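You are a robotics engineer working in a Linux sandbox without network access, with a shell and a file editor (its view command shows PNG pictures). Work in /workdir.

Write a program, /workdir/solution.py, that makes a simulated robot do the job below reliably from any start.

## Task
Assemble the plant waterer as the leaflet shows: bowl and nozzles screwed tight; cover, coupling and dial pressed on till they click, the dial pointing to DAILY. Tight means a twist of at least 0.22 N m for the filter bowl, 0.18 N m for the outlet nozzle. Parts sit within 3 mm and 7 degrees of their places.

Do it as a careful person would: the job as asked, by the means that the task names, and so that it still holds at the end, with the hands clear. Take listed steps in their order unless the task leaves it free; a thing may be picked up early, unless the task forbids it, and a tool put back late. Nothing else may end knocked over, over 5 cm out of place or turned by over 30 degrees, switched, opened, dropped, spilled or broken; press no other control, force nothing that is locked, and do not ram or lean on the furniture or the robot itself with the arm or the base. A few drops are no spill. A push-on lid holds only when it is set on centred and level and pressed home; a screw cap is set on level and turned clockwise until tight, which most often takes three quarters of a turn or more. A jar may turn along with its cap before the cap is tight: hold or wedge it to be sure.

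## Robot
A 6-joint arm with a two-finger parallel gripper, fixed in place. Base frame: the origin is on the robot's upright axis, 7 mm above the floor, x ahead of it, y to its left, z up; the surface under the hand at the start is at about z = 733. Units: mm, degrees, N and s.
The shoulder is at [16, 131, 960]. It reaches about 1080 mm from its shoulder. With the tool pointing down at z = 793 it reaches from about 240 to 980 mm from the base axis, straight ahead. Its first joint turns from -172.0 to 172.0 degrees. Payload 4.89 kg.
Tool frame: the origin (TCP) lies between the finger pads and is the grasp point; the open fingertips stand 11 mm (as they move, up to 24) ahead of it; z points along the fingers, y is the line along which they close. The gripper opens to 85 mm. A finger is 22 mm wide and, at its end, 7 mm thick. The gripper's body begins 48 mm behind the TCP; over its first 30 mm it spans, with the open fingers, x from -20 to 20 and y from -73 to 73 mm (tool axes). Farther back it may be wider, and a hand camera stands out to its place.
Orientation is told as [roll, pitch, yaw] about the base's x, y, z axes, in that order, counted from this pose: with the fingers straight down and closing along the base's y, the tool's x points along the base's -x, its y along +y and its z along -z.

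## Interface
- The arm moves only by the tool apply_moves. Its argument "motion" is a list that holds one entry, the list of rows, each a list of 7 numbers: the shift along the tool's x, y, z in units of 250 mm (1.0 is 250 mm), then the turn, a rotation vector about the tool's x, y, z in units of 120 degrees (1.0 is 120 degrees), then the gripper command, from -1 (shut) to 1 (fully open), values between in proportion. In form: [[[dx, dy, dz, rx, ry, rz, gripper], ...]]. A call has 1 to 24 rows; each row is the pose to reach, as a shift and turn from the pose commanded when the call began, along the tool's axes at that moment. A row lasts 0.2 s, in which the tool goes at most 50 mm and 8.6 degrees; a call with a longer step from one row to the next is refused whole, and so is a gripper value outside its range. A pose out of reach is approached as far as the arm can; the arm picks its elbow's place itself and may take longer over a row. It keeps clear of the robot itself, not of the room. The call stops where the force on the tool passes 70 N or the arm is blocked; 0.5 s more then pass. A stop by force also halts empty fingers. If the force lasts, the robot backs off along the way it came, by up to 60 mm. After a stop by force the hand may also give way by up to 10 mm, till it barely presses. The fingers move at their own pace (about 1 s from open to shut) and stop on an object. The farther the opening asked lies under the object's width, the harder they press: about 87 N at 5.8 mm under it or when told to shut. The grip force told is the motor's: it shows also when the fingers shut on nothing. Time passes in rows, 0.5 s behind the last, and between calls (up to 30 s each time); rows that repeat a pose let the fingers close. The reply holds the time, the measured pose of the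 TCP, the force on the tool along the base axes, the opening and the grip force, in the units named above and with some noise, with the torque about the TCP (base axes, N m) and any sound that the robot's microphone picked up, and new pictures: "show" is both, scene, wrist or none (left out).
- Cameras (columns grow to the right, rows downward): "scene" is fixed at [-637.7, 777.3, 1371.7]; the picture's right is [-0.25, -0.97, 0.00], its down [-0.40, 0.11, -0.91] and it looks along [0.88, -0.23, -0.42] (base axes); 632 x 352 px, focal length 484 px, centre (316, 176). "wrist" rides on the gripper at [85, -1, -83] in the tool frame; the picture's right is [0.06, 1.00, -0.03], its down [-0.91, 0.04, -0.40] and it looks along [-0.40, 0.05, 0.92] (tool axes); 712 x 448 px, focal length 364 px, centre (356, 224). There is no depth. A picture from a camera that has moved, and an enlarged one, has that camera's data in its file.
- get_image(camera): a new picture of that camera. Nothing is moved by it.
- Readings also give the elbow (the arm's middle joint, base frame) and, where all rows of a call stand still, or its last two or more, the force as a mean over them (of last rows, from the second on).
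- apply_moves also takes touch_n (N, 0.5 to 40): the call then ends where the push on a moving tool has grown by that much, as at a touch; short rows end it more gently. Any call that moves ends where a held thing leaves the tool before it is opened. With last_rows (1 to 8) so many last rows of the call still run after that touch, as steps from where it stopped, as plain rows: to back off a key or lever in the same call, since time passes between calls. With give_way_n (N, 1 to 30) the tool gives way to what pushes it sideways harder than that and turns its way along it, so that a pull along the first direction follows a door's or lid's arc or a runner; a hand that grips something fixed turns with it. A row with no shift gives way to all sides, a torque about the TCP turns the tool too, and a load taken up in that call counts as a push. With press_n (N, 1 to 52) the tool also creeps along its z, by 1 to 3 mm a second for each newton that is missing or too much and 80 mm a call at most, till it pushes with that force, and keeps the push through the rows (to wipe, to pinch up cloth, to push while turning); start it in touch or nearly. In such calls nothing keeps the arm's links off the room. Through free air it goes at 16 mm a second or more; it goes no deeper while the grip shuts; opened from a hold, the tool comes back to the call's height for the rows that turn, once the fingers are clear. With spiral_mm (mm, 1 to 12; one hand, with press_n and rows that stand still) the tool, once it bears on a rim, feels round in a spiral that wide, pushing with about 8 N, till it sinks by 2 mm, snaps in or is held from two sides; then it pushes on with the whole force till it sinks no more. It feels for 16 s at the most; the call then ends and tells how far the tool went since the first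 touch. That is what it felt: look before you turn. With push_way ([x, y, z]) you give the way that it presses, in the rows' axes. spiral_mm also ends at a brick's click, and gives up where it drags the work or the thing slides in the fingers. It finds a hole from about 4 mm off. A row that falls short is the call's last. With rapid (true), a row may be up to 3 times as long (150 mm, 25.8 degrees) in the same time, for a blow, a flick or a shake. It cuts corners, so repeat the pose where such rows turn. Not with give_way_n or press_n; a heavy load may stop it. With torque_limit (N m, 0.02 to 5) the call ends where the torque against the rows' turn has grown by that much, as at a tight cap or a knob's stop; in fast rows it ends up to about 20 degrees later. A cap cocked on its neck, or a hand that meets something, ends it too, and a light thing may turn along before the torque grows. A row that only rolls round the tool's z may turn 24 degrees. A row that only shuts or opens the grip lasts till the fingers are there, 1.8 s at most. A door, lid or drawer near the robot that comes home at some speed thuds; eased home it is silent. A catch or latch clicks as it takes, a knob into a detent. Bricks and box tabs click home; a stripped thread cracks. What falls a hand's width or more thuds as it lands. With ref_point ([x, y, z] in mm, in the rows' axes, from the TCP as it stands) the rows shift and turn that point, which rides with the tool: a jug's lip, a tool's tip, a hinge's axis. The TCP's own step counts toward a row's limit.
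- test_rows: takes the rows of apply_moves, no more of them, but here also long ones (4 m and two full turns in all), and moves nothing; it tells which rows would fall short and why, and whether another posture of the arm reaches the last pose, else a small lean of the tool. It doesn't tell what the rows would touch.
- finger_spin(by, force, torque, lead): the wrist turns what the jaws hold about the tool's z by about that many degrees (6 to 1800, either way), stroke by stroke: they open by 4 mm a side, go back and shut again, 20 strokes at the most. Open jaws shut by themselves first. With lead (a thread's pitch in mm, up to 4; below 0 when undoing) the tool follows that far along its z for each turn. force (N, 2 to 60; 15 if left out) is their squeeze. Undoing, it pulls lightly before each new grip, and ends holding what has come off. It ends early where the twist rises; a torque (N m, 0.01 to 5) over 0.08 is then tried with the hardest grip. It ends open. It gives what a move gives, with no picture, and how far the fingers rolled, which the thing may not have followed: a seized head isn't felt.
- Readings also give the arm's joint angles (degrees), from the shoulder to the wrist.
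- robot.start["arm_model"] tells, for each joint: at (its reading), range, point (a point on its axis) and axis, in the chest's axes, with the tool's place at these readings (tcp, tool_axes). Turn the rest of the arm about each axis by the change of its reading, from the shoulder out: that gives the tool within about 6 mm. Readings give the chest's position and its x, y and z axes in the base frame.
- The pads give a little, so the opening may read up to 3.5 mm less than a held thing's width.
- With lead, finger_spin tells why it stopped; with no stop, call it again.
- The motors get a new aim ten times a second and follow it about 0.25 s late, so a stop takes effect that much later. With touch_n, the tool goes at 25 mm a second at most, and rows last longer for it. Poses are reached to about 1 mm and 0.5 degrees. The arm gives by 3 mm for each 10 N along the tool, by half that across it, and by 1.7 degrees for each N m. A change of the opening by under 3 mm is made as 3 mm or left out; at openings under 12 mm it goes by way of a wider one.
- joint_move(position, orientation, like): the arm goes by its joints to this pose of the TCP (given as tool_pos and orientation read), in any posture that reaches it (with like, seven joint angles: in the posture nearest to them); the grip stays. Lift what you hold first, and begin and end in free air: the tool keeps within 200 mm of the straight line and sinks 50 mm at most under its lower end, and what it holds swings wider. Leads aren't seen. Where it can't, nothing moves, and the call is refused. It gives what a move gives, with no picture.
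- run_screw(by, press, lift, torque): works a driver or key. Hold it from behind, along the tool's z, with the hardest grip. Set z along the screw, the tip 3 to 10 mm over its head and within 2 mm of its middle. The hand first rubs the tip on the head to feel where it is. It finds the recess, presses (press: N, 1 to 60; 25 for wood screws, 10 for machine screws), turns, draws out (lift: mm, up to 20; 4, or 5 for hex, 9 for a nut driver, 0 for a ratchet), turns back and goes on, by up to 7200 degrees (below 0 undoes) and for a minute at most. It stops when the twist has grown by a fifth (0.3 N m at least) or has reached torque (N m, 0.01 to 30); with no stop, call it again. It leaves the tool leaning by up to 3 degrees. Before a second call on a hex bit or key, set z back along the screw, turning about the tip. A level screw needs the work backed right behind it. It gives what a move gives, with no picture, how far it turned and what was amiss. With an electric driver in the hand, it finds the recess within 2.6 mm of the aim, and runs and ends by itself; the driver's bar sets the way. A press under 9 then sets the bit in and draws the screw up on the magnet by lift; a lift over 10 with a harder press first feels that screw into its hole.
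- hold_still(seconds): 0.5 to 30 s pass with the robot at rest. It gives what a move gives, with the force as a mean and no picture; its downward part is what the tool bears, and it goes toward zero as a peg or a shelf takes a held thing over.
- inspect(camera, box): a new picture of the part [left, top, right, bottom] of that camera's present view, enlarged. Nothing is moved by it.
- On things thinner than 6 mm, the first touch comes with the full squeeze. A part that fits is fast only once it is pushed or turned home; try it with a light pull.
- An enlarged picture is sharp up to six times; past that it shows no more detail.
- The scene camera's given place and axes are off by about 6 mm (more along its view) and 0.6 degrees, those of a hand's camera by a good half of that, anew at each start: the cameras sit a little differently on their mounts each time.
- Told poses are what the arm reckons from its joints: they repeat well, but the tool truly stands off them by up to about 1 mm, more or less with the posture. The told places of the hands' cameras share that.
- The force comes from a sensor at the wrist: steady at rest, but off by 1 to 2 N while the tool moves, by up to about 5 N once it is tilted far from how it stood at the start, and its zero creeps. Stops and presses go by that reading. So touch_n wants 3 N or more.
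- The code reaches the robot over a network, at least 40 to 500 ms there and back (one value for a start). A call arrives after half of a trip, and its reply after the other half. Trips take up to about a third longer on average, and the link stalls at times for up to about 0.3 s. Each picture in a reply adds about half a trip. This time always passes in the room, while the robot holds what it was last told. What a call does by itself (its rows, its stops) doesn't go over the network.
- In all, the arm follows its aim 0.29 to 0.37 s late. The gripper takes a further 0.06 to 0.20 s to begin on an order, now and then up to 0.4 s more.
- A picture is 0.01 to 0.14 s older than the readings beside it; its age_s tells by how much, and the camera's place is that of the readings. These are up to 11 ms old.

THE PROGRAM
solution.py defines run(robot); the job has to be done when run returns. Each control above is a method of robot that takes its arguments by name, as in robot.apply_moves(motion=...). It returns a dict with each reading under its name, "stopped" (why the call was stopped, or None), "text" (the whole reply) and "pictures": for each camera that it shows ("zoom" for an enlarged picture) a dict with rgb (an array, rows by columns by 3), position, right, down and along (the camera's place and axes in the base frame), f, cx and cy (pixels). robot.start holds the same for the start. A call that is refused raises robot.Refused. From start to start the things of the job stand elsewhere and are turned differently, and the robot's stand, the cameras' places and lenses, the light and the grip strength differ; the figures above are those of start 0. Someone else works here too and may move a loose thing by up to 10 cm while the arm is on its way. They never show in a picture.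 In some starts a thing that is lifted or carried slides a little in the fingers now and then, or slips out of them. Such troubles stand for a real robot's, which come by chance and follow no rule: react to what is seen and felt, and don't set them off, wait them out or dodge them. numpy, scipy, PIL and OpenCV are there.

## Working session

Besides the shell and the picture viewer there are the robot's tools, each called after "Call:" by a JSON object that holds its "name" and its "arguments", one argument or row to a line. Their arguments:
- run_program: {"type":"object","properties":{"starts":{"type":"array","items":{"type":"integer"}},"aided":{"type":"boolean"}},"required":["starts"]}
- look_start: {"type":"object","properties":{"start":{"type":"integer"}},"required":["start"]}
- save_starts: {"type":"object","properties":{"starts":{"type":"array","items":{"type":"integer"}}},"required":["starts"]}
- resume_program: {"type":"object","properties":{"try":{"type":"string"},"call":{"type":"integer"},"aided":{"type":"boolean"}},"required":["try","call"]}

Start 0 reads:
t: 0.0
tool_pos: [470.7, 280.1, 1041.4]
orientation: [0.0, 0.0, 0.0]
contact_force: [0.0, 0.0, 0.0]
torque: [0.0, 0.0, 0.0]
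gripper_width: 85.2
grip_force: 0.0
joint angles: [18.7, 0.0, 0.0, 105.0, 105.0, 90.0, 18.7]
elbow: [58.0, 7.2, 1385.0]
chest position: [-0.1, 0.0, 960.2]
chest axes: [[1.0, 0.0, 0.0], [0.0, 1.0, 0.0], [0.0, 0.0, 1.0]]
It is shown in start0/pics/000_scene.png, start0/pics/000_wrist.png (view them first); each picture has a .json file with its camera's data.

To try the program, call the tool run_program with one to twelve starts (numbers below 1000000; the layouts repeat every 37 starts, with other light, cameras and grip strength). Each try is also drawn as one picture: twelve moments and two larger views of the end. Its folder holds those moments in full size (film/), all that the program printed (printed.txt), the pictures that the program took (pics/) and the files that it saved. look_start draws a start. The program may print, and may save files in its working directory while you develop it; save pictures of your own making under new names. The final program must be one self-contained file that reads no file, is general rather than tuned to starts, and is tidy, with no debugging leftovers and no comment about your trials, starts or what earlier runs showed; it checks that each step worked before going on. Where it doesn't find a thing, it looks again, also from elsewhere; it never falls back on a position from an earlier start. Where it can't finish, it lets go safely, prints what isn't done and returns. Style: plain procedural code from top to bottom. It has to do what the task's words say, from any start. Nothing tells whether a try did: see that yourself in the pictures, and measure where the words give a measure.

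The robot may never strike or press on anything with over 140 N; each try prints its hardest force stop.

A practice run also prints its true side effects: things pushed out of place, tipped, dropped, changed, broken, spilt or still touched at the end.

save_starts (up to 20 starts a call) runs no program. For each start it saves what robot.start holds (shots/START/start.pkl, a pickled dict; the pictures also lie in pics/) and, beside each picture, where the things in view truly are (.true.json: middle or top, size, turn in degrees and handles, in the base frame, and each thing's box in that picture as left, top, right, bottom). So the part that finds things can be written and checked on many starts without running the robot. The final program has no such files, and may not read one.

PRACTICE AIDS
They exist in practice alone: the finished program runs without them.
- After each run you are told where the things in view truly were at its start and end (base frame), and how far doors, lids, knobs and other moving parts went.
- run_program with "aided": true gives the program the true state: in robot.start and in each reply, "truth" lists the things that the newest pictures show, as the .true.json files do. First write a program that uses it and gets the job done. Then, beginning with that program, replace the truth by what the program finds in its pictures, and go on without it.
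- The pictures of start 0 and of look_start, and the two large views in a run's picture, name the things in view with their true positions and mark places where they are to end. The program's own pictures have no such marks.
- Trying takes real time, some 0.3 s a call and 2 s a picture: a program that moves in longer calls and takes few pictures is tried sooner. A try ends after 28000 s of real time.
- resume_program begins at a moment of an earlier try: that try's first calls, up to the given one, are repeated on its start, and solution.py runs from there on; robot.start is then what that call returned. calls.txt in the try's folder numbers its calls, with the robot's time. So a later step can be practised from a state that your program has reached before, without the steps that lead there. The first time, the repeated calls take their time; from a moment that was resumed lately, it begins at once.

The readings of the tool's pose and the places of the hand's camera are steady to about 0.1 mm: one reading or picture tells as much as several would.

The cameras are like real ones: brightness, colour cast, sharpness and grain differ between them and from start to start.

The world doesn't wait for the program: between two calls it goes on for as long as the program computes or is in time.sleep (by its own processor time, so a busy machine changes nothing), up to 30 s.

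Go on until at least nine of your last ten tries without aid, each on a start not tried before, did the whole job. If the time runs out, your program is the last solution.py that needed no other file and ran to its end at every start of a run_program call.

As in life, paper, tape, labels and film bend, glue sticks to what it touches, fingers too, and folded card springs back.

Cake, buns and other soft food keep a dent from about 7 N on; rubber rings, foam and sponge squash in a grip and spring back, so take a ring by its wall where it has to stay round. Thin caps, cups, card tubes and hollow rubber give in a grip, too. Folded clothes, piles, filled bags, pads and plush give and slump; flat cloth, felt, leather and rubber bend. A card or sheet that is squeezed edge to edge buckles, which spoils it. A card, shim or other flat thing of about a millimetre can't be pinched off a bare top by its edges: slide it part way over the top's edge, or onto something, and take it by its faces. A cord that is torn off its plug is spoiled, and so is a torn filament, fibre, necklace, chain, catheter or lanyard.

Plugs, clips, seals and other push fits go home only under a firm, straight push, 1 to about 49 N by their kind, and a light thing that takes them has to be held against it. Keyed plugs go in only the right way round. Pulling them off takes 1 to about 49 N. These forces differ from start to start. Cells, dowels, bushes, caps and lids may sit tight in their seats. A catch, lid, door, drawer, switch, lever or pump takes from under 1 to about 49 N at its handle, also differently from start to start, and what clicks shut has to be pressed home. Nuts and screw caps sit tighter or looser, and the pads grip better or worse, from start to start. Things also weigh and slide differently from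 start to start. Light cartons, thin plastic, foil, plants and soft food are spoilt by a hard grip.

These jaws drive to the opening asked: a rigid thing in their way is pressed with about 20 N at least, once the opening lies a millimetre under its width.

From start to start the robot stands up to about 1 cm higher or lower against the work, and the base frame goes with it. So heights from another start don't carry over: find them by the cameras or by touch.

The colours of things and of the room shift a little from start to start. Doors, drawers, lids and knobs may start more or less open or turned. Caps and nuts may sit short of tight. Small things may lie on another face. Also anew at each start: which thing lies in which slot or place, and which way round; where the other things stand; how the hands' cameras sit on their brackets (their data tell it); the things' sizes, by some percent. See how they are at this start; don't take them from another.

```bash
cd /workdir; ls -laR . | head -50; cat start0/pics/*.json; nproc; python3 -V
```

```text
.:
total 16
drwxr-xr-x  4 agent agent 4096 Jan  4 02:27 .
drwxr-xr-x 22 root  root  4096 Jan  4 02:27 ..
drwxr-xr-x  2 agent agent 4096 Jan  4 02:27 pics
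drwxr-xr-x  3 agent agent 4096 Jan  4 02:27 start0

./pics:
total 8
drwxr-xr-x 2 agent agent 4096 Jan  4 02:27 .
drwxr-xr-x 4 agent agent 4096 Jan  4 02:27 ..

./start0:
total 12
drwxr-xr-x 3 agent agent 4096 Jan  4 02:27 .
drwxr-xr-x 4 agent agent 4096 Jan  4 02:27 ..
drwxr-xr-x 2 agent agent 4096 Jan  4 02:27 pics

./start0/pics:
total 748
drwxr-xr-x 2 agent agent   4096 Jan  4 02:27 .
drwxr-xr-x 3 agent agent   4096 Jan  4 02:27 ..
-rw-r--r-- 1 agent agent    198 Jan  1  1970 000_scene.json
-rw-r--r-- 1 agent agent 315582 Jan  1  1970 000_scene.png
-rw-r--r-- 1 agent agent    193 Jan  1  1970 000_wrist.json
-rw-r--r-- 1 agent agent 429698 Jan  1  1970 000_wrist.png
{"position": [-637.7, 777.3, 1371.7], "right": [-0.2529, -0.9675, 0.0], "down": [-0.4041, 0.1056, -0.9086], "along": [0.8791, -0.2298, -0.4177], "f": 483.6, "cx": 316.0, "cy": 176.0, "age_s": 0.106}{"position": [385.4, 278.4, 1124.4], "right": [-0.0567, 0.998, 0.0271], "down": [0.915, 0.041, 0.4015], "along": [0.3996, 0.0475, -0.9155], "f": 363.7, "cx": 356.0, "cy": 224.0, "age_s": 0.111}2
Python 3.13.15
```

View /workdir/start0/pics/000_scene.png

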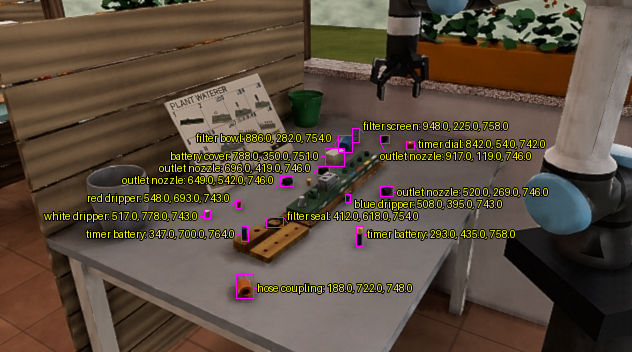

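View /workdir/start0/pics/000_wrist.png

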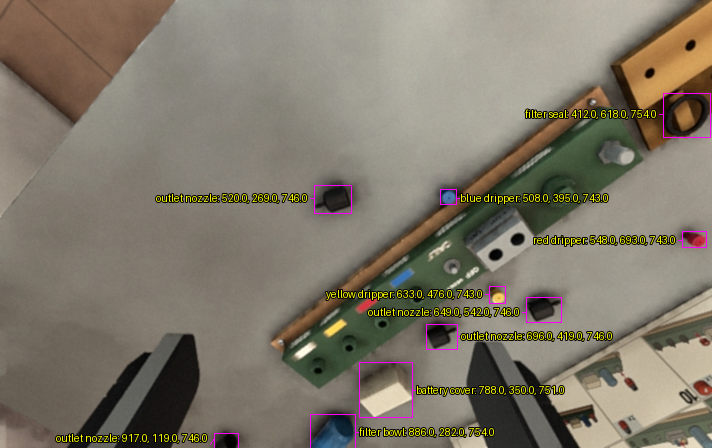

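Call:
{"name": "save_starts", "arguments": {
  "starts": [0,1,2,3,4,5,6,7,8,9,10,11]
}}

```text
shots/0: start.pkl, pics/000_scene.true.json, pics/000_wrist.true.json
shots/1: start.pkl, pics/000_scene.true.json, pics/000_wrist.true.json
shots/2: start.pkl, pics/000_scene.true.json, pics/000_wrist.true.json
shots/3: start.pkl, pics/000_scene.true.json, pics/000_wrist.true.json
shots/4: start.pkl, pics/000_scene.true.json, pics/000_wrist.true.json
shots/5: start.pkl, pics/000_scene.true.json, pics/000_wrist.true.json
shots/6: start.pkl, pics/000_scene.true.json, pics/000_wrist.true.json
shots/7: start.pkl, pics/000_scene.true.json, pics/000_wrist.true.json
shots/8: start.pkl, pics/000_scene.true.json, pics/000_wrist.true.json
shots/9: start.pkl, pics/000_scene.true.json, pics/000_wrist.true.json
shots/10: start.pkl, pics/000_scene.true.json, pics/000_wrist.true.json
shots/11: start.pkl, pics/000_scene.true.json, pics/000_wrist.true.json
```

```bash
cd /workdir; ls -R shots | head -30; cat shots/0/pics/*.true.json; python3 -c "
import pickle
d=pickle.load(open('shots/0/start.pkl','rb'))
for k,v in d.items():
    if k!='pictures': print(k,':',v)
"
```

```text
shots:
0
1
10
11
2
3
4
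5
6
7
8
9

shots/0:
pics
start.pkl

shots/0/pics:
000_scene.json
000_scene.png
000_scene.true.json
000_wrist.json
000_wrist.png
000_wrist.true.json

shots/1:
pics
start.pkl

{"time_s": 0.0, "things": [{"name": "filter seal", "centre": [412.0, 618.0, 754.0], "size": [41.0, 41.0, 5.0], "yaw": -49.0, "tilt": 0, "foot_top_z": [752.0, 757.0], "box": [266, 217, 283, 227]}, {"name": "filter screen", "centre": [948.0, 225.0, 758.0], "size": [24.0, 24.0, 49.0], "yaw": 31.0, "tilt": 0, "foot_top_z": [733.0, 782.0], "box": [352, 128, 359, 142]}, {"name": "timer battery", "centre": [293.0, 435.0, 758.0], "size": [14.0, 14.0, 49.0], "yaw": 11.0, "tilt": 0, "foot_top_z": [733.0, 782.0], "box": [356, 226, 363, 246]}, {"name": "timer battery", "centre": [347.0, 700.0, 764.0], "size": [14.0, 14.0, 49.0], "yaw": -49.0, "tilt": 180, "foot_top_z": [739.0, 788.0], "box": [241, 226, 248, 241]}, {"name": "blue dripper", "centre": [508.0, 395.0, 743.0], "size": [15.0, 15.0, 21.0], "yaw": -148.0, "tilt": 0, "foot_top_z": [733.0, 754.0], "box": [345, 194, 350, 202]}, {"name": "red dripper", "centre": [548.0, 693.0, 743.0], "size": [15.0, 15.0, 21.0], "yaw": 65.0, "tilt": 0, "foot_top_z": [733.0, 754.0], "box": [236, 200, 241, 208]}, {"name": "yellow dripper", "centre": [633.0, 476.0, 743.0], "size": [15.0, 15.0, 21.0], "yaw": -7.0, "tilt": 0, "foot_top_z": [733.0, 754.0]}, {"name": "white dripper", "centre": [517.0, 778.0, 743.0], "size": [15.0, 15.0, 21.0], "yaw": -15.0, "tilt": 0, "foot_top_z": [733.0, 754.0], "box": [204, 209, 210, 218]}, {"name": "filter bowl", "centre": [886.0, 282.0, 754.0], "size": [41.0, 41.0, 66.0], "yaw": -28.0, "tilt": 90, "foot_top_z": [733.0, 774.0], "box": [338, 135, 352, 152]}, {"name": "battery cover", "centre": [788.0, 350.0, 751.0], "size": [60.0, 36.0, 36.0], "yaw":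 -53.0, "tilt": 0, "foot_top_z": [733.0, 769.0], "box": [325, 148, 344, 166]}, {"name": "timer dial", "centre": [842.0, 54.0, 742.0], "size": [29.0, 29.0, 18.0], "yaw": 101.0, "tilt": 0, "foot_top_z": [733.0, 751.0], "box": [406, 141, 414, 149]}, {"name": "hose coupling", "centre": [188.0, 722.0, 748.0], "size": [29.0, 29.0, 49.0], "yaw": 5.0, "tilt": 90, "foot_top_z": [733.0, 762.0], "box": [236, 274, 253, 298]}, {"name": "outlet nozzle", "centre": [649.0, 542.0, 746.0], "size": [25.0, 25.0, 37.0], "yaw": -61.0, "tilt": 90, "foot_top_z": [733.0, 758.0], "box": [280, 176, 293, 186]}, {"name": "outlet nozzle", "centre": [917.0, 119.0, 746.0], "size": [25.0, 25.0, 37.0], "yaw": 136.0, "tilt": 90, "foot_top_z": [733.0, 758.0], "box": [380, 135, 389, 143]}, {"name": "outlet nozzle", "centre": [696.0, 419.0, 746.0], "size": [25.0, 25.0, 37.0], "yaw": -58.0, "tilt": 90, "foot_top_z": [733.0, 758.0], "box": [317, 166, 329, 175]}, {"name": "outlet nozzle", "centre": [520.0, 269.0, 746.0], "size": [25.0, 25.0, 37.0], "yaw": 114.0, "tilt": 90, "foot_top_z": [733.0, 758.0], "box": [380, 186, 393, 196]}]}{"time_s": 0.0, "things": [{"name": "filter seal", "centre": [412.0, 618.0, 754.0], "size": [41.0, 41.0, 5.0], "yaw": -49.0, "tilt": 0, "foot_top_z": [752.0, 757.0], "box": [663, 93, 710, 137]}, {"name": "filter screen", "centre": [948.0, 225.0, 758.0], "size": [24.0, 24.0, 49.0], "yaw": 31.0, "tilt": 0, "foot_top_z": [733.0, 782.0]}, {"name": "timer battery", "centre": [293.0, 435.0, 758.0], "size": [14.0, 14.0, 49.0], "yaw": 11.0, "tilt": 0, "foot_top_z": [733.0, 782.0]}, {"name": "timer battery", "centre": [347.0, 700.0, 764.0], "size": [14.0, 14.0, 49.0], "yaw": -49.0, "tilt": 180, "foot_top_z": [739.0, 788.0]}, {"name": "blue dripper", "centre": [508.0, 395.0, 743.0], "size": [15.0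, 15.0, 21.0], "yaw": -148.0, "tilt": 0, "foot_top_z": [733.0, 754.0], "box": [440, 189, 456, 204]}, {"name": "red dripper", "centre": [548.0, 693.0, 743.0], "size": [15.0, 15.0, 21.0], "yaw": 65.0, "tilt": 0, "foot_top_z": [733.0, 754.0], "box": [682, 231, 706, 247]}, {"name": "yellow dripper", "centre": [633.0, 476.0, 743.0], "size": [15.0, 15.0, 21.0], "yaw": -7.0, "tilt": 0, "foot_top_z": [733.0, 754.0], "box": [489, 286, 505, 303]}, {"name": "white dripper", "centre": [517.0, 778.0, 743.0], "size": [15.0, 15.0, 21.0], "yaw": -15.0, "tilt": 0, "foot_top_z": [733.0, 754.0]}, {"name": "filter bowl", "centre": [886.0, 282.0, 754.0], "size": [41.0, 41.0, 66.0], "yaw": -28.0, "tilt": 90, "foot_top_z": [733.0, 774.0], "box": [310, 414, 355, 448]}, {"name": "battery cover", "centre": [788.0, 350.0, 751.0], "size": [60.0, 36.0, 36.0], "yaw": -53.0, "tilt": 0, "foot_top_z": [733.0, 769.0], "box": [359, 362, 412, 417]}, {"name": "timer dial", "centre": [842.0, 54.0, 742.0], "size": [29.0, 29.0, 18.0], "yaw": 101.0, "tilt": 0, "foot_top_z": [733.0, 751.0]}, {"name": "hose coupling", "centre": [188.0, 722.0, 748.0], "size": [29.0, 29.0, 49.0], "yaw": 5.0, "tilt": 90, "foot_top_z": [733.0, 762.0]}, {"name": "outlet nozzle", "centre": [649.0, 542.0, 746.0], "size": [25.0, 25.0, 37.0], "yaw": -61.0, "tilt": 90, "foot_top_z": [733.0, 758.0], "box": [526, 297, 561, 322]}, {"name": "outlet nozzle", "centre": [917.0, 119.0, 746.0], "size": [25.0, 25.0, 37.0], "yaw": 136.0, "tilt": 90, "foot_top_z": [733.0, 758.0], "box": [214, 433, 238, 448]}, {"name": "outlet nozzle", "centre": [696.0, 419.0, 746.0], "size": [25.0, 25.0, 37.0], "yaw": -58.0, "tilt": 90, "foot_top_z": [733.0, 758.0], "box": [426, 324, 457, 349]}, {"name": "outlet nozzle", "centre": [520.0, 269.0, 746.0], "size": [25.0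, 25.0, 37.0], "yaw": 114.0, "tilt": 90, "foot_top_z": [733.0, 758.0], "box": [314, 185, 351, 213]}]}stopped : None
text : t: 0.0
tool_pos: [470.7, 280.1, 1041.4]
orientation: [0.0, 0.0, 0.0]
contact_force: [0.0, 0.0, 0.0]
torque: [0.0, 0.0, 0.0]
gripper_width: 85.2
grip_force: 0.0
joint angles: [18.7, 0.0, 0.0, 105.0, 105.0, 90.0, 18.7]
elbow: [58.0, 7.2, 1385.0]
chest position: [-0.1, 0.0, 960.2]
chest axes: [[1.0, 0.0, 0.0], [0.0, 1.0, 0.0], [0.0, 0.0, 1.0]]
t : 0.0
tool_pos : [470.7, 280.1, 1041.4]
orientation : [0.0, 0.0, 0.0]
contact_force : [0.0, 0.0, 0.0]
torque : [0.0, 0.0, 0.0]
gripper_width : 85.2
grip_force : 0.0
joint angles : [18.7, 0.0, 0.0, 105.0, 105.0, 90.0, 18.7]
elbow : [58.0, 7.2, 1385.0]
chest position : [-0.1, 0.0, 960.2]
chest axes : [[1.0, 0.0, 0.0], [0.0, 1.0, 0.0], [0.0, 0.0, 1.0]]
arm_model : {'at': [18.66, 0.0, 0.0, 105.01, 105.04, 89.99, 18.66], 'range': [[-170.0, 170.0], [-95.0, 112.0], [0.0, 0.0], [2.0, 164.0], [-66.0, 273.0], [-170.0, 170.0], [-175.0, 175.0]], 'point': [[60.0, 0.0, 0.0], [15.8, 130.7, 0.0], [15.8, 130.7, 0.0], [57.7, 6.6, 425.0], [416.5, 127.8, 323.5], [375.8, 248.1, 323.5], [470.6, 280.1, 223.6]], 'axis': [[0.0, 0.0, 1.0], [-0.3199, 0.9474, 0.0], [0.0, 0.0, 0.0], [-0.3199, 0.9474, 0.0], [0.3199, -0.9474, 0.0], [-0.9474, -0.3199, -0.0007], [0.0006, 0.0003, -1.0]], 'slides': [False, False, False, False, False, False, False], 'tcp': [470.7, 280.2, 81.6], 'tool_axes': [[-1.0, 0.0001, -0.0006], [0.0001, 1.0, 0.0003], [0.0006, 0.0003, -1.0]]}
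```

```bash
cd /workdir; mkdir -p v; python3 -c "
import pickle, numpy as np
from PIL import Image
for cam in ['scene','wrist']:
    ims=[pickle.load(open(f'shots/{i}/start.pkl','rb'))['pictures'][cam]['rgb'] for i in range(12)]
    print([i.shape for i in ims])
    H=max(i.shape[0] for i in ims);W=max(i.shape[1] for i in ims)
    M=np.zeros((H*4,W*3,3),np.uint8)
    for k,i in enumerate(ims): M[k//3*H:k//3*H+i.shape[0],k%3*W:k%3*W+i.shape[1]]=i
    Image.fromarray(M).save(f'v/m_{cam}.png')
for i in range(12):
    d=pickle.load(open(f'shots/{i}/start.pkl','rb'))
    print(i,d['tool_pos'],d['orientation'],d['joint angles'],d['chest position'])
    for c in d['pictures']: print('   ',c,{k:v for k,v in d['pictures'][c].items() if k!='rgb'})
"
```

```text
[(352, 632, 3), (352, 632, 3), (352, 632, 3), (352, 632, 3), (352, 632, 3), (352, 632, 3), (352, 632, 3), (352, 632, 3), (352, 632, 3), (352, 632, 3), (352, 632, 3), (352, 632, 3)]
[(448, 712, 3), (448, 712, 3), (448, 712, 3), (448, 712, 3), (448, 712, 3), (448, 712, 3), (448, 712, 3), (448, 712, 3), (448, 712, 3), (448, 712, 3), (448, 712, 3), (448, 712, 3)]
0 [470.7, 280.1, 1041.4] [0.0, 0.0, 0.0] [18.7, 0.0, 0.0, 105.0, 105.0, 90.0, 18.7] [-0.1, 0.0, 960.2]
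    scene {'position': array([-637.7,  777.3, 1371.7]), 'right': array([-0.2529, -0.9675,  0.    ]), 'down': array([-0.4041,  0.1056, -0.9086]), 'along': array([ 0.8791, -0.2298, -0.4177]), 'f': 483.6, 'cx': 316.0, 'cy': 176.0, 'age_s': 0.106}
    wrist {'position': array([ 385.4,  278.4, 1124.4]), 'right': array([-0.0567,  0.998 ,  0.0271]), 'down': array([0.915 , 0.041 , 0.4015]), 'along': array([ 0.3996,  0.0475, -0.9155]), 'f': 363.7, 'cx': 356.0, 'cy': 224.0, 'age_s': 0.111}
1 [420.9, 432.4, 1023.4] [0.0, 0.1, 0.1] [36.3, 9.8, 0.0, 97.1, 106.7, 89.9, 36.2] [0.1, -0.0, 959.9]
    scene {'position': array([-487.4,  604.1, 1253.8]), 'right': array([-0.1657, -0.9862,  0.    ]), 'down': array([-0.4185,  0.0703, -0.9055]), 'along': array([ 0.893 , -0.1501, -0.4244]), 'f': 480.7, 'cx': 316.0, 'cy': 176.0, 'age_s': 0.055}
    wrist {'position': array([ 337.1,  437. , 1105.8]), 'right': array([0.0725, 0.9966, 0.0409]), 'down': array([ 0.9128, -0.0828,  0.3998]), 'along': array([ 0.4018,  0.0084, -0.9157]), 'f': 351.9, 'cx': 356.0, 'cy': 224.0, 'age_s': 0.037}
2 [284.7, 499.1, 1090.5] [0.0, 0.0, 0.1] [51.6, 5.6, 0.0, 91.8, 97.4, 90.0, 51.5] [-0.1, 0.1, 959.8]
    scene {'position': array([-320. ,  851.1, 1088. ]), 'right': array([-0.4316, -0.9021,  0.    ]), 'down': array([-0.2308,  0.1104, -0.9667]), 'along': array([ 0.872 , -0.4172, -0.2559]), 'f': 483.6, 'cx': 316.0, 'cy': 176.0, 'age_s': 0.041}
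    wrist {'position': array([ 197.7,  493.9, 1176.3]), 'right': array([-0.0056,  0.9985,  0.055 ]), 'down': array([ 0.9114, -0.0175,  0.411 ]), 'along': array([ 0.4113,  0.0525, -0.91  ]), 'f': 383.1, 'cx': 356.0, 'cy': 224.0, 'age_s': 0.035}
3 [85.6, 554.0, 1093.7] [-0.1, 0.0, 0.0] [73.4, 6.7, 0.0, 90.1, 96.7, 90.0, 73.4] [-0.1, -0.0, 960.1]
    scene {'position': array([-336.3,  661. , 1195.7]), 'right': array([-0.112 , -0.9937,  0.    ]), 'down': array([-0.4097,  0.0462, -0.9111]), 'along': array([ 0.9053, -0.102 , -0.4123]), 'f': 483.6, 'cx': 316.0, 'cy': 176.0, 'age_s': 0.083}
    wrist {'position': array([   3.4,  557. , 1175. ]), 'right': array([0.0918, 0.9955, 0.0251]), 'down': array([ 0.8582, -0.0919,  0.505 ]), 'along': array([ 0.505 , -0.0248, -0.8627]), 'f': 370.7, 'cx': 356.0, 'cy': 224.0, 'age_s': 0.031}
4 [80.7, 583.4, 1046.5] [-0.2, 0.1, 0.1] [74.7, 11.8, 0.0, 91.1, 102.7, 90.0, 74.6] [-0.0, 0.0, 959.9]
    scene {'position': array([-197.1,  981.6, 1087.6]), 'right': array([-0.6261, -0.7798,  0.    ]), 'down': array([-0.219 ,  0.1758, -0.9598]), 'along': array([ 0.7484, -0.6009, -0.2808]), 'f': 417.8, 'cx': 316.0, 'cy': 176.0, 'age_s': 0.06}
    wrist {'position': array([1.0000e-01, 5.8300e+02, 1.1315e+03]), 'right': array([-0.008 ,  0.9973, -0.0734]), 'down': array([0.8702, 0.0431, 0.4907]), 'along': array([ 0.4926, -0.0599, -0.8682]), 'f': 323.9, 'cx': 356.0, 'cy': 224.0, 'age_s': 0.02}
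5 [385.1, 349.3, 1003.0] [0.0, 0.0, 0.0] [30.8, -1.1, 0.0, 112.0, 110.9, 90.0, 30.8] [-0.0, -0.2, 960.1]
    scene {'position': array([-145.2, 1025. , 1228.3]), 'right': array([-0.6159, -0.7878,  0.    ]), 'down': array([-0.3321,  0.2597, -0.9068]), 'along': array([ 0.7144, -0.5585, -0.4216]), 'f': 439.5, 'cx': 316.0, 'cy': 176.0, 'age_s': 0.074}
    wrist {'position': array([ 301. ,  352.8, 1088.6]), 'right': array([-0.0649,  0.9976,  0.0244]), 'down': array([0.8722, 0.0448, 0.4871]), 'along': array([ 0.4849,  0.0528, -0.873 ]), 'f': 333.7, 'cx': 356.0, 'cy': 224.0, 'age_s': 0.053}
6 [372.3, 318.2, 1079.6] [0.0, 0.0, 0.0] [28.1, -8.4, 0.0, 107.0, 98.6, 90.0, 28.1] [0.1, -0.0, 960.2]
    scene {'position': array([-492.6,  791.5, 1168.9]), 'right': array([-0.3399, -0.9405,  0.    ]), 'down': array([-0.3025,  0.1093, -0.9469]), 'along': array([ 0.8905, -0.3218, -0.3216]), 'f': 473.7, 'cx': 316.0, 'cy': 176.0, 'age_s': 0.051}
    wrist {'position': array([ 295. ,  323.5, 1161.3]), 'right': array([ 0.0321,  0.9983, -0.0472]), 'down': array([ 0.8852, -0.0064,  0.4652]), 'along': array([ 0.4642, -0.0567, -0.8839]), 'f': 377.4, 'cx': 356.0, 'cy': 224.0, 'age_s': 0.04}
7 [460.3, 368.1, 1076.7] [0.0, 0.0, 0.0] [28.4, 5.5, 0.0, 94.0, 99.4, 90.0, 28.4] [0.2, -0.2, 960.0]
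    scene {'position': array([-468.6,  392.5, 1135.8]), 'right': array([ 0.1738, -0.9848,  0.    ]), 'down': array([-0.2646, -0.0467, -0.9632]), 'along': array([ 0.9486,  0.1674, -0.2687]), 'f': 483.6, 'cx': 316.0, 'cy': 176.0, 'age_s': 0.092}
    wrist {'position': array([ 381. ,  373.7, 1158.2]), 'right': array([-0.0178,  0.9991,  0.0376]), 'down': array([ 0.8743, -0.0027,  0.4854]), 'along': array([ 0.485 ,  0.0416, -0.8735]), 'f': 363.5, 'cx': 356.0, 'cy': 224.0, 'age_s': 0.023}
8 [101.0, 505.4, 1024.2] [0.0, 0.1, -0.1] [70.0, 2.1, 0.0, 105.5, 107.5, 89.9, 70.1] [-0.2, -0.2, 960.0]
    scene {'position': array([-369.1,  847.4, 1199.6]), 'right': array([-0.3971, -0.9178,  0.    ]), 'down': array([-0.3631,  0.1571, -0.9184]), 'along': array([ 0.8429, -0.3647, -0.3956]), 'f': 430.3, 'cx': 316.0, 'cy': 176.0, 'age_s': 0.038}
    wrist {'position': array([  25.1,  508.4, 1107.7]), 'right': array([-1.500e-02,  9.999e-01,  1.000e-04]), 'down': array([0.9172, 0.0137, 0.3983]), 'along': array([ 0.3982,  0.0061, -0.9173]), 'f': 351.0, 'cx': 356.0, 'cy': 224.0, 'age_s': 0.05}
9 [563.4, 36.7, 1050.8] [0.0, 0.0, 0.0] [-11.2, 0.8, 0.0, 102.8, 103.6, 90.0, -11.2] [0.2, 0.0, 960.1]
    scene {'position': array([-217.1,  826.1, 1200.8]), 'right': array([-0.4301, -0.9028,  0.    ]), 'down': array([-0.345 ,  0.1643, -0.9241]), 'along': array([ 0.8343, -0.3974, -0.3821]), 'f': 443.0, 'cx': 316.0, 'cy': 176.0, 'age_s': 0.113}
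    wrist {'position': array([ 481.,   41., 1131.]), 'right': array([0.0581, 0.9973, 0.0465]), 'down': array([ 0.8665, -0.0736,  0.4939]), 'along': array([ 0.4959,  0.0116, -0.8683]), 'f': 361.2, 'cx': 356.0, 'cy': 224.0, 'age_s': 0.129}
10 [212.4, 484.2, 1059.1] [0.0, 0.0, 0.0] [57.2, 0.9, 0.0, 101.4, 102.3, 90.0, 57.3] [0.1, -0.1, 959.9]
    scene {'position': array([-508.8,  699.9, 1109.3]), 'right': array([-0.3078, -0.9514,  0.    ]), 'down': array([-0.2499,  0.0808, -0.9649]), 'along': array([ 0.918 , -0.297 , -0.2626]), 'f': 483.6, 'cx': 316.0, 'cy': 176.0, 'age_s': 0.081}
    wrist {'position': array([ 132.8,  477.3, 1138.6]), 'right': array([-0.1042,  0.9944, -0.0185]), 'down': array([0.9202, 0.1034, 0.3775]), 'along': array([ 0.3773,  0.0223, -0.9258]), 'f': 323.6, 'cx': 356.0, 'cy': 224.0, 'age_s': 0.042}
11 [539.6, 113.1, 1031.6] [0.0, 0.0, -0.1] [-2.5, -0.2, 0.0, 106.7, 106.5, 90.0, -2.4] [0.0, 0.0, 960.0]
    scene {'position': array([-493.4,  685.2, 1133.5]), 'right': array([-0.2247, -0.9744,  0.    ]), 'down': array([-0.2672,  0.0616, -0.9617]), 'along': array([ 0.9371, -0.2161, -0.2742]), 'f': 483.6, 'cx': 316.0, 'cy': 176.0, 'age_s': 0.12}
    wrist {'position': array([ 458.5,  107.4, 1115.6]), 'right': array([-0.0447,  0.9975,  0.0543]), 'down': array([0.9297, 0.0217, 0.3678]), 'along': array([ 0.3658,  0.0669, -0.9283]), 'f': 341.0, 'cx': 356.0, 'cy': 224.0, 'age_s': 0.101}
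```

View /workdir/v/m_scene.png

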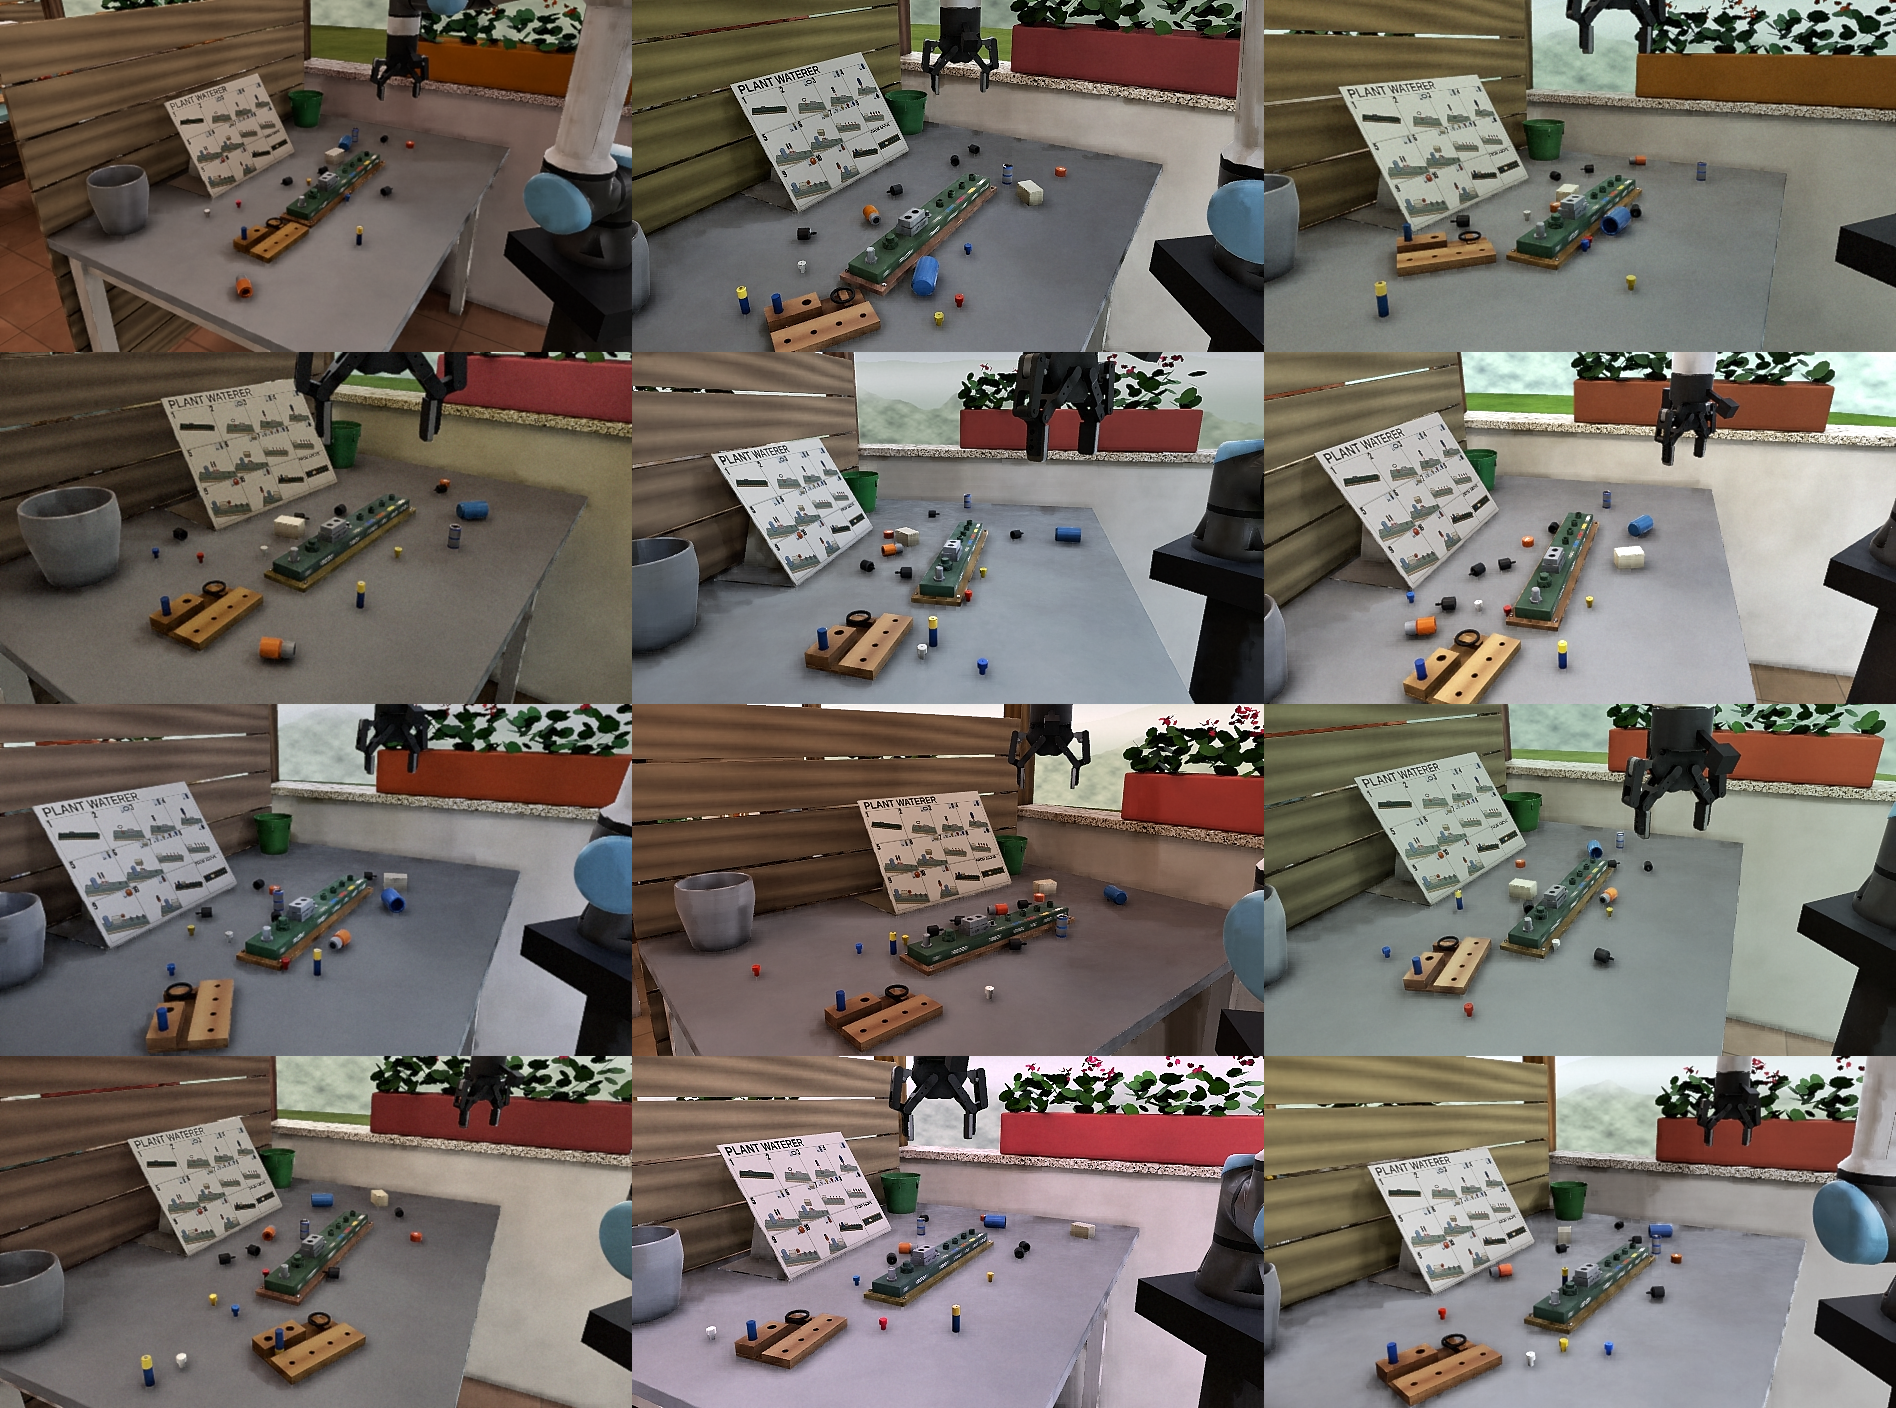

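View /workdir/v/m_wrist.png

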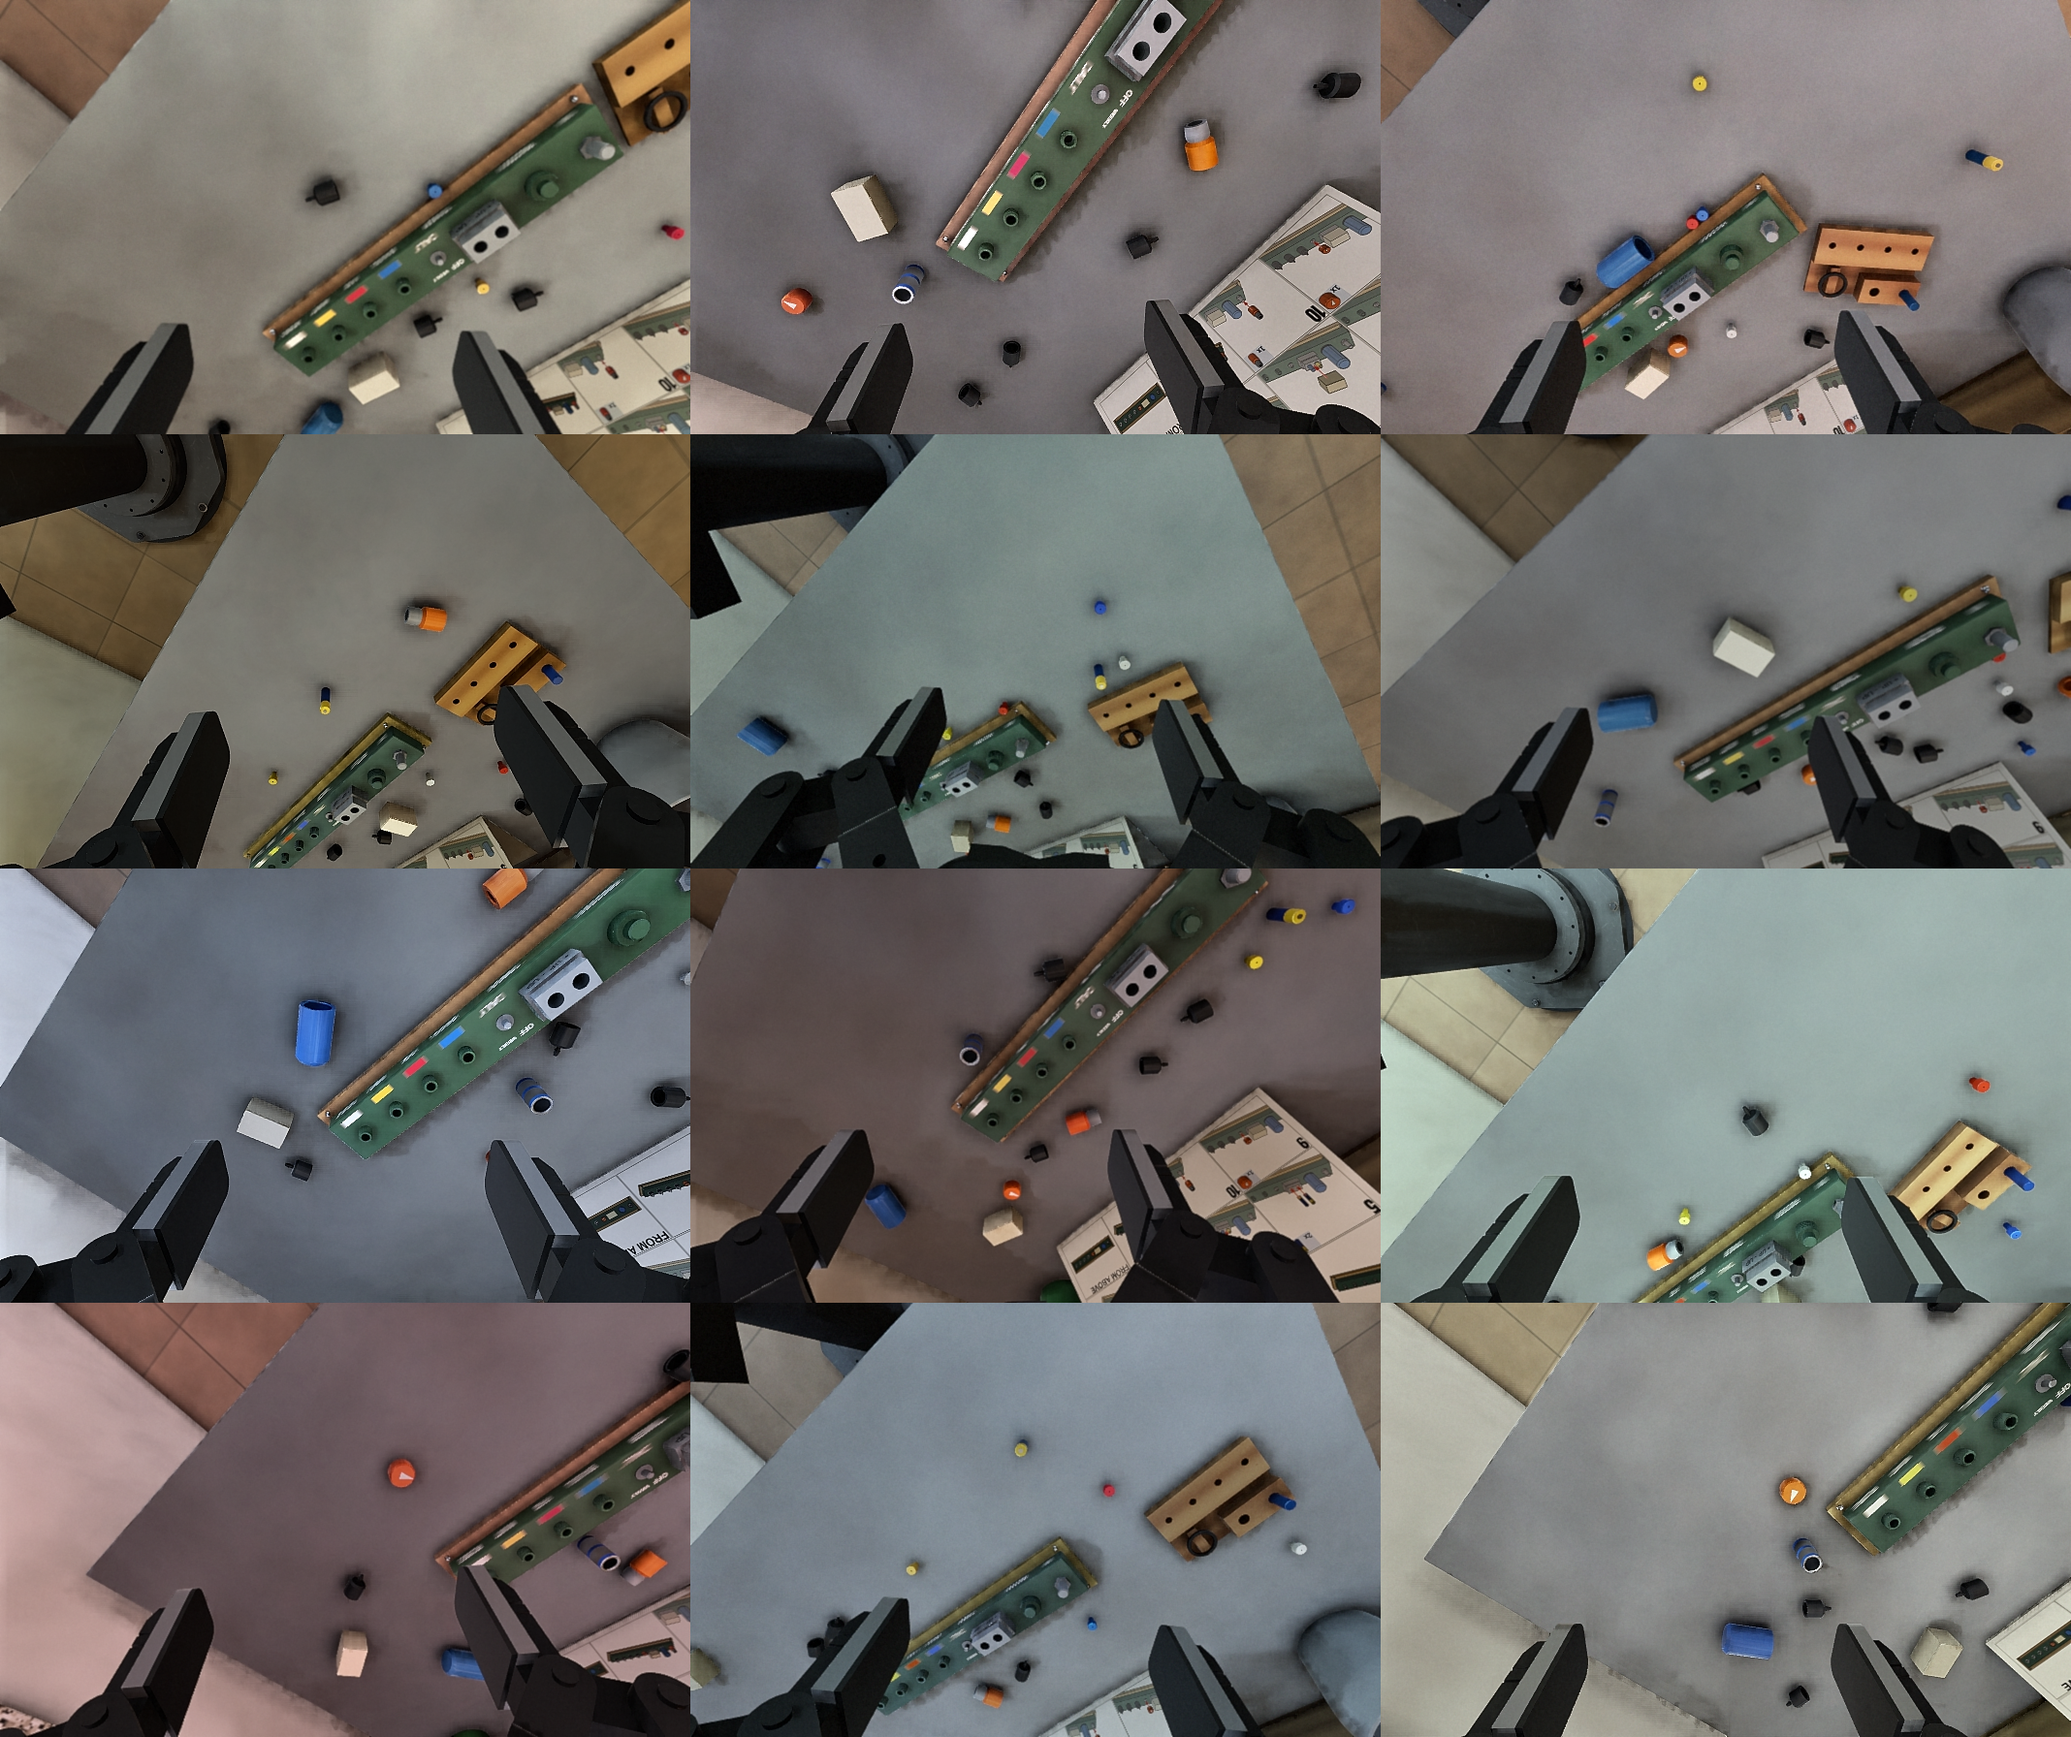

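```bash
cd /workdir; cat > tt.py <<'E'
import json,sys
def truth(i):
    T=[]
    for c in ['scene','wrist']:
        for t in json.load(open(f'shots/{i}/pics/000_{c}.true.json'))['things']:
            if not any(u['name']==t['name'] and u['centre']==t['centre'] for u in T): T.append(t)
    return T
if __name__=='__main__':
    from collections import defaultdict
    D=defaultdict(list)
    for i in range(int(sys.argv[1])):
        for t in truth(i): D[t['name']].append((i,t))
    for n in D:
        print(n)
        print('   '+' | '.join(f"{i}:{[int(x) for x in t['size']]} t{t['tilt']}" for i,t in D[n]))
E
python3 tt.py 12
```

```text
filter seal
   0:[41, 41, 5] t0 | 1:[40, 40, 5] t0 | 2:[41, 41, 5] t0 | 3:[40, 40, 5] t0 | 4:[39, 39, 5] t0 | 5:[41, 41, 5] t0 | 6:[40, 40, 5] t0 | 7:[39, 39, 5] t0 | 8:[39, 39, 5] t0 | 9:[42, 42, 5] t0 | 10:[39, 39, 5] t0 | 11:[39, 39, 5] t0
filter screen
   0:[24, 24, 49] t0 | 1:[24, 24, 47] t0 | 2:[24, 24, 49] t0 | 3:[24, 24, 47] t0 | 4:[23, 23, 47] t0 | 5:[24, 24, 49] t0 | 6:[24, 24, 48] t0 | 7:[23, 23, 46] t0 | 8:[23, 23, 46] t0 | 9:[25, 25, 50] t0 | 10:[23, 23, 46] t0 | 11:[23, 23, 47] t0
timer battery
   0:[14, 14, 49] t0 | 0:[14, 14, 49] t180 | 1:[13, 13, 48] t0 | 1:[13, 13, 48] t180 | 2:[14, 14, 49] t0 | 2:[14, 14, 49] t180 | 3:[13, 13, 48] t0 | 3:[13, 13, 48] t180 | 4:[13, 13, 47] t0 | 4:[13, 13, 47] t180 | 5:[14, 14, 49] t0 | 5:[14, 14, 49] t180 | 6:[13, 13, 49] t0 | 6:[13, 13, 49] t180 | 7:[13, 13, 47] t0 | 7:[13, 13, 47] t180 | 8:[13, 13, 47] t0 | 8:[13, 13, 47] t180 | 9:[14, 14, 50] t0 | 9:[14, 14, 50] t180 | 10:[13, 13, 47] t0 | 10:[13, 13, 47] t180 | 11:[13, 13, 47] t0 | 11:[13, 13, 47] t180
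blue dripper
   0:[15, 15, 21] t0 | 1:[14, 14, 20] t0 | 2:[15, 15, 21] t0 | 3:[14, 14, 20] t0 | 4:[14, 14, 20] t0 | 5:[15, 15, 20] t0 | 6:[14, 14, 20] t0 | 7:[14, 14, 19] t0 | 8:[14, 14, 19] t0 | 9:[15, 15, 21] t0 | 10:[14, 14, 20] t0 | 11:[14, 14, 20] t0
red dripper
   0:[15, 15, 21] t0 | 1:[14, 14, 20] t0 | 2:[15, 15, 21] t0 | 3:[14, 14, 20] t0 | 4:[14, 14, 20] t0 | 5:[15, 15, 20] t0 | 6:[14, 14, 20] t0 | 7:[14, 14, 19] t0 | 8:[14, 14, 19] t0 | 9:[15, 15, 21] t0 | 10:[14, 14, 20] t0 | 11:[14, 14, 20] t0
yellow dripper
   0:[15, 15, 21] t0 | 1:[14, 14, 20] t0 | 2:[15, 15, 21] t0 | 3:[14, 14, 20] t0 | 4:[14, 14, 20] t0 | 5:[15, 15, 20] t0 | 6:[14, 14, 20] t0 | 7:[14, 14, 19] t0 | 8:[14, 14, 19] t0 | 9:[15, 15, 21] t0 | 10:[14, 14, 20] t0 | 11:[14, 14, 20] t0
white dripper
   0:[15, 15, 21] t0 | 1:[14, 14, 20] t0 | 2:[15, 15, 21] t0 | 3:[14, 14, 20] t0 | 4:[14, 14, 20] t0 | 5:[15, 15, 20] t0 | 6:[14, 14, 20] t0 | 7:[14, 14, 19] t0 | 8:[14, 14, 19] t0 | 9:[15, 15, 21] t0 | 10:[14, 14, 20] t0 | 11:[14, 14, 20] t0
filter bowl
   0:[41, 41, 66] t90 | 1:[40, 40, 65] t90 | 2:[41, 41, 67] t90 | 3:[40, 40, 64] t90 | 4:[39, 39, 63] t90 | 5:[41, 41, 66] t90 | 6:[40, 40, 65] t90 | 7:[39, 39, 63] t90 | 8:[39, 39, 63] t90 | 9:[42, 42, 68] t90 | 10:[39, 39, 63] t90 | 11:[39, 39, 64] t90
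battery cover
   0:[60, 36, 36] t0 | 1:[58, 35, 35] t0 | 2:[60, 36, 36] t0 | 3:[58, 35, 35] t0 | 4:[57, 34, 34] t0 | 5:[59, 36, 36] t0 | 6:[59, 36, 36] t0 | 7:[56, 34, 34] t0 | 8:[57, 34, 34] t0 | 9:[61, 37, 37] t0 | 10:[57, 34, 34] t0 | 11:[57, 35, 35] t0
timer dial
   0:[29, 29, 18] t0 | 1:[28, 28, 17] t0 | 2:[29, 29, 18] t0 | 3:[28, 28, 17] t0 | 4:[28, 28, 17] t0 | 5:[29, 29, 18] t0 | 6:[29, 29, 17] t0 | 7:[28, 28, 17] t0 | 8:[28, 28, 17] t0 | 9:[30, 30, 18] t0 | 11:[28, 28, 17] t0
hose coupling
   0:[29, 29, 49] t90 | 1:[28, 28, 47] t90 | 2:[29, 29, 49] t90 | 3:[28, 28, 47] t90 | 4:[28, 28, 47] t90 | 5:[29, 29, 49] t90 | 6:[29, 29, 48] t90 | 7:[28, 28, 46] t90 | 8:[28, 28, 46] t90 | 9:[30, 30, 50] t90 | 10:[28, 28, 46] t90 | 11:[28, 28, 47] t90
outlet nozzle
   0:[25, 25, 37] t90 | 0:[25, 25, 37] t90 | 0:[25, 25, 37] t90 | 0:[25, 25, 37] t90 | 1:[25, 25, 36] t90 | 1:[25, 25, 36] t90 | 1:[25, 25, 36] t90 | 1:[25, 25, 36] t90 | 2:[25, 25, 37] t90 | 2:[25, 25, 37] t90 | 2:[25, 25, 37] t90 | 2:[25, 25, 37] t90 | 3:[25, 25, 36] t90 | 3:[25, 25, 36] t90 | 3:[25, 25, 36] t90 | 3:[25, 25, 36] t90 | 4:[24, 24, 35] t90 | 4:[24, 24, 35] t90 | 4:[24, 24, 35] t90 | 4:[24, 24, 35] t90 | 5:[25, 25, 37] t90 | 5:[25, 25, 37] t90 | 5:[25, 25, 37] t90 | 5:[25, 25, 37] t90 | 6:[25, 25, 37] t90 | 6:[25, 25, 37] t90 | 6:[25, 25, 37] t90 | 6:[25, 25, 37] t90 | 7:[24, 24, 35] t90 | 7:[24, 24, 35] t90 | 7:[24, 24, 35] t90 | 7:[24, 24, 35] t90 | 8:[24, 24, 35] t90 | 8:[24, 24, 35] t90 | 8:[24, 24, 35] t90 | 8:[24, 24, 35] t90 | 9:[26, 26, 38] t90 | 9:[26, 26, 38] t90 | 9:[26, 26, 38] t85 | 9:[26, 26, 38] t90 | 10:[24, 24, 35] t90 | 10:[24, 24, 35] t90 | 10:[24, 24, 35] t90 | 10:[24, 24, 35] t90 | 11:[24, 24, 36] t90 | 11:[24, 24, 36] t90 | 11:[24, 24, 36] t90 | 11:[24, 24, 36] t90
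parts block
   10:[149, 102, 24] t0
```

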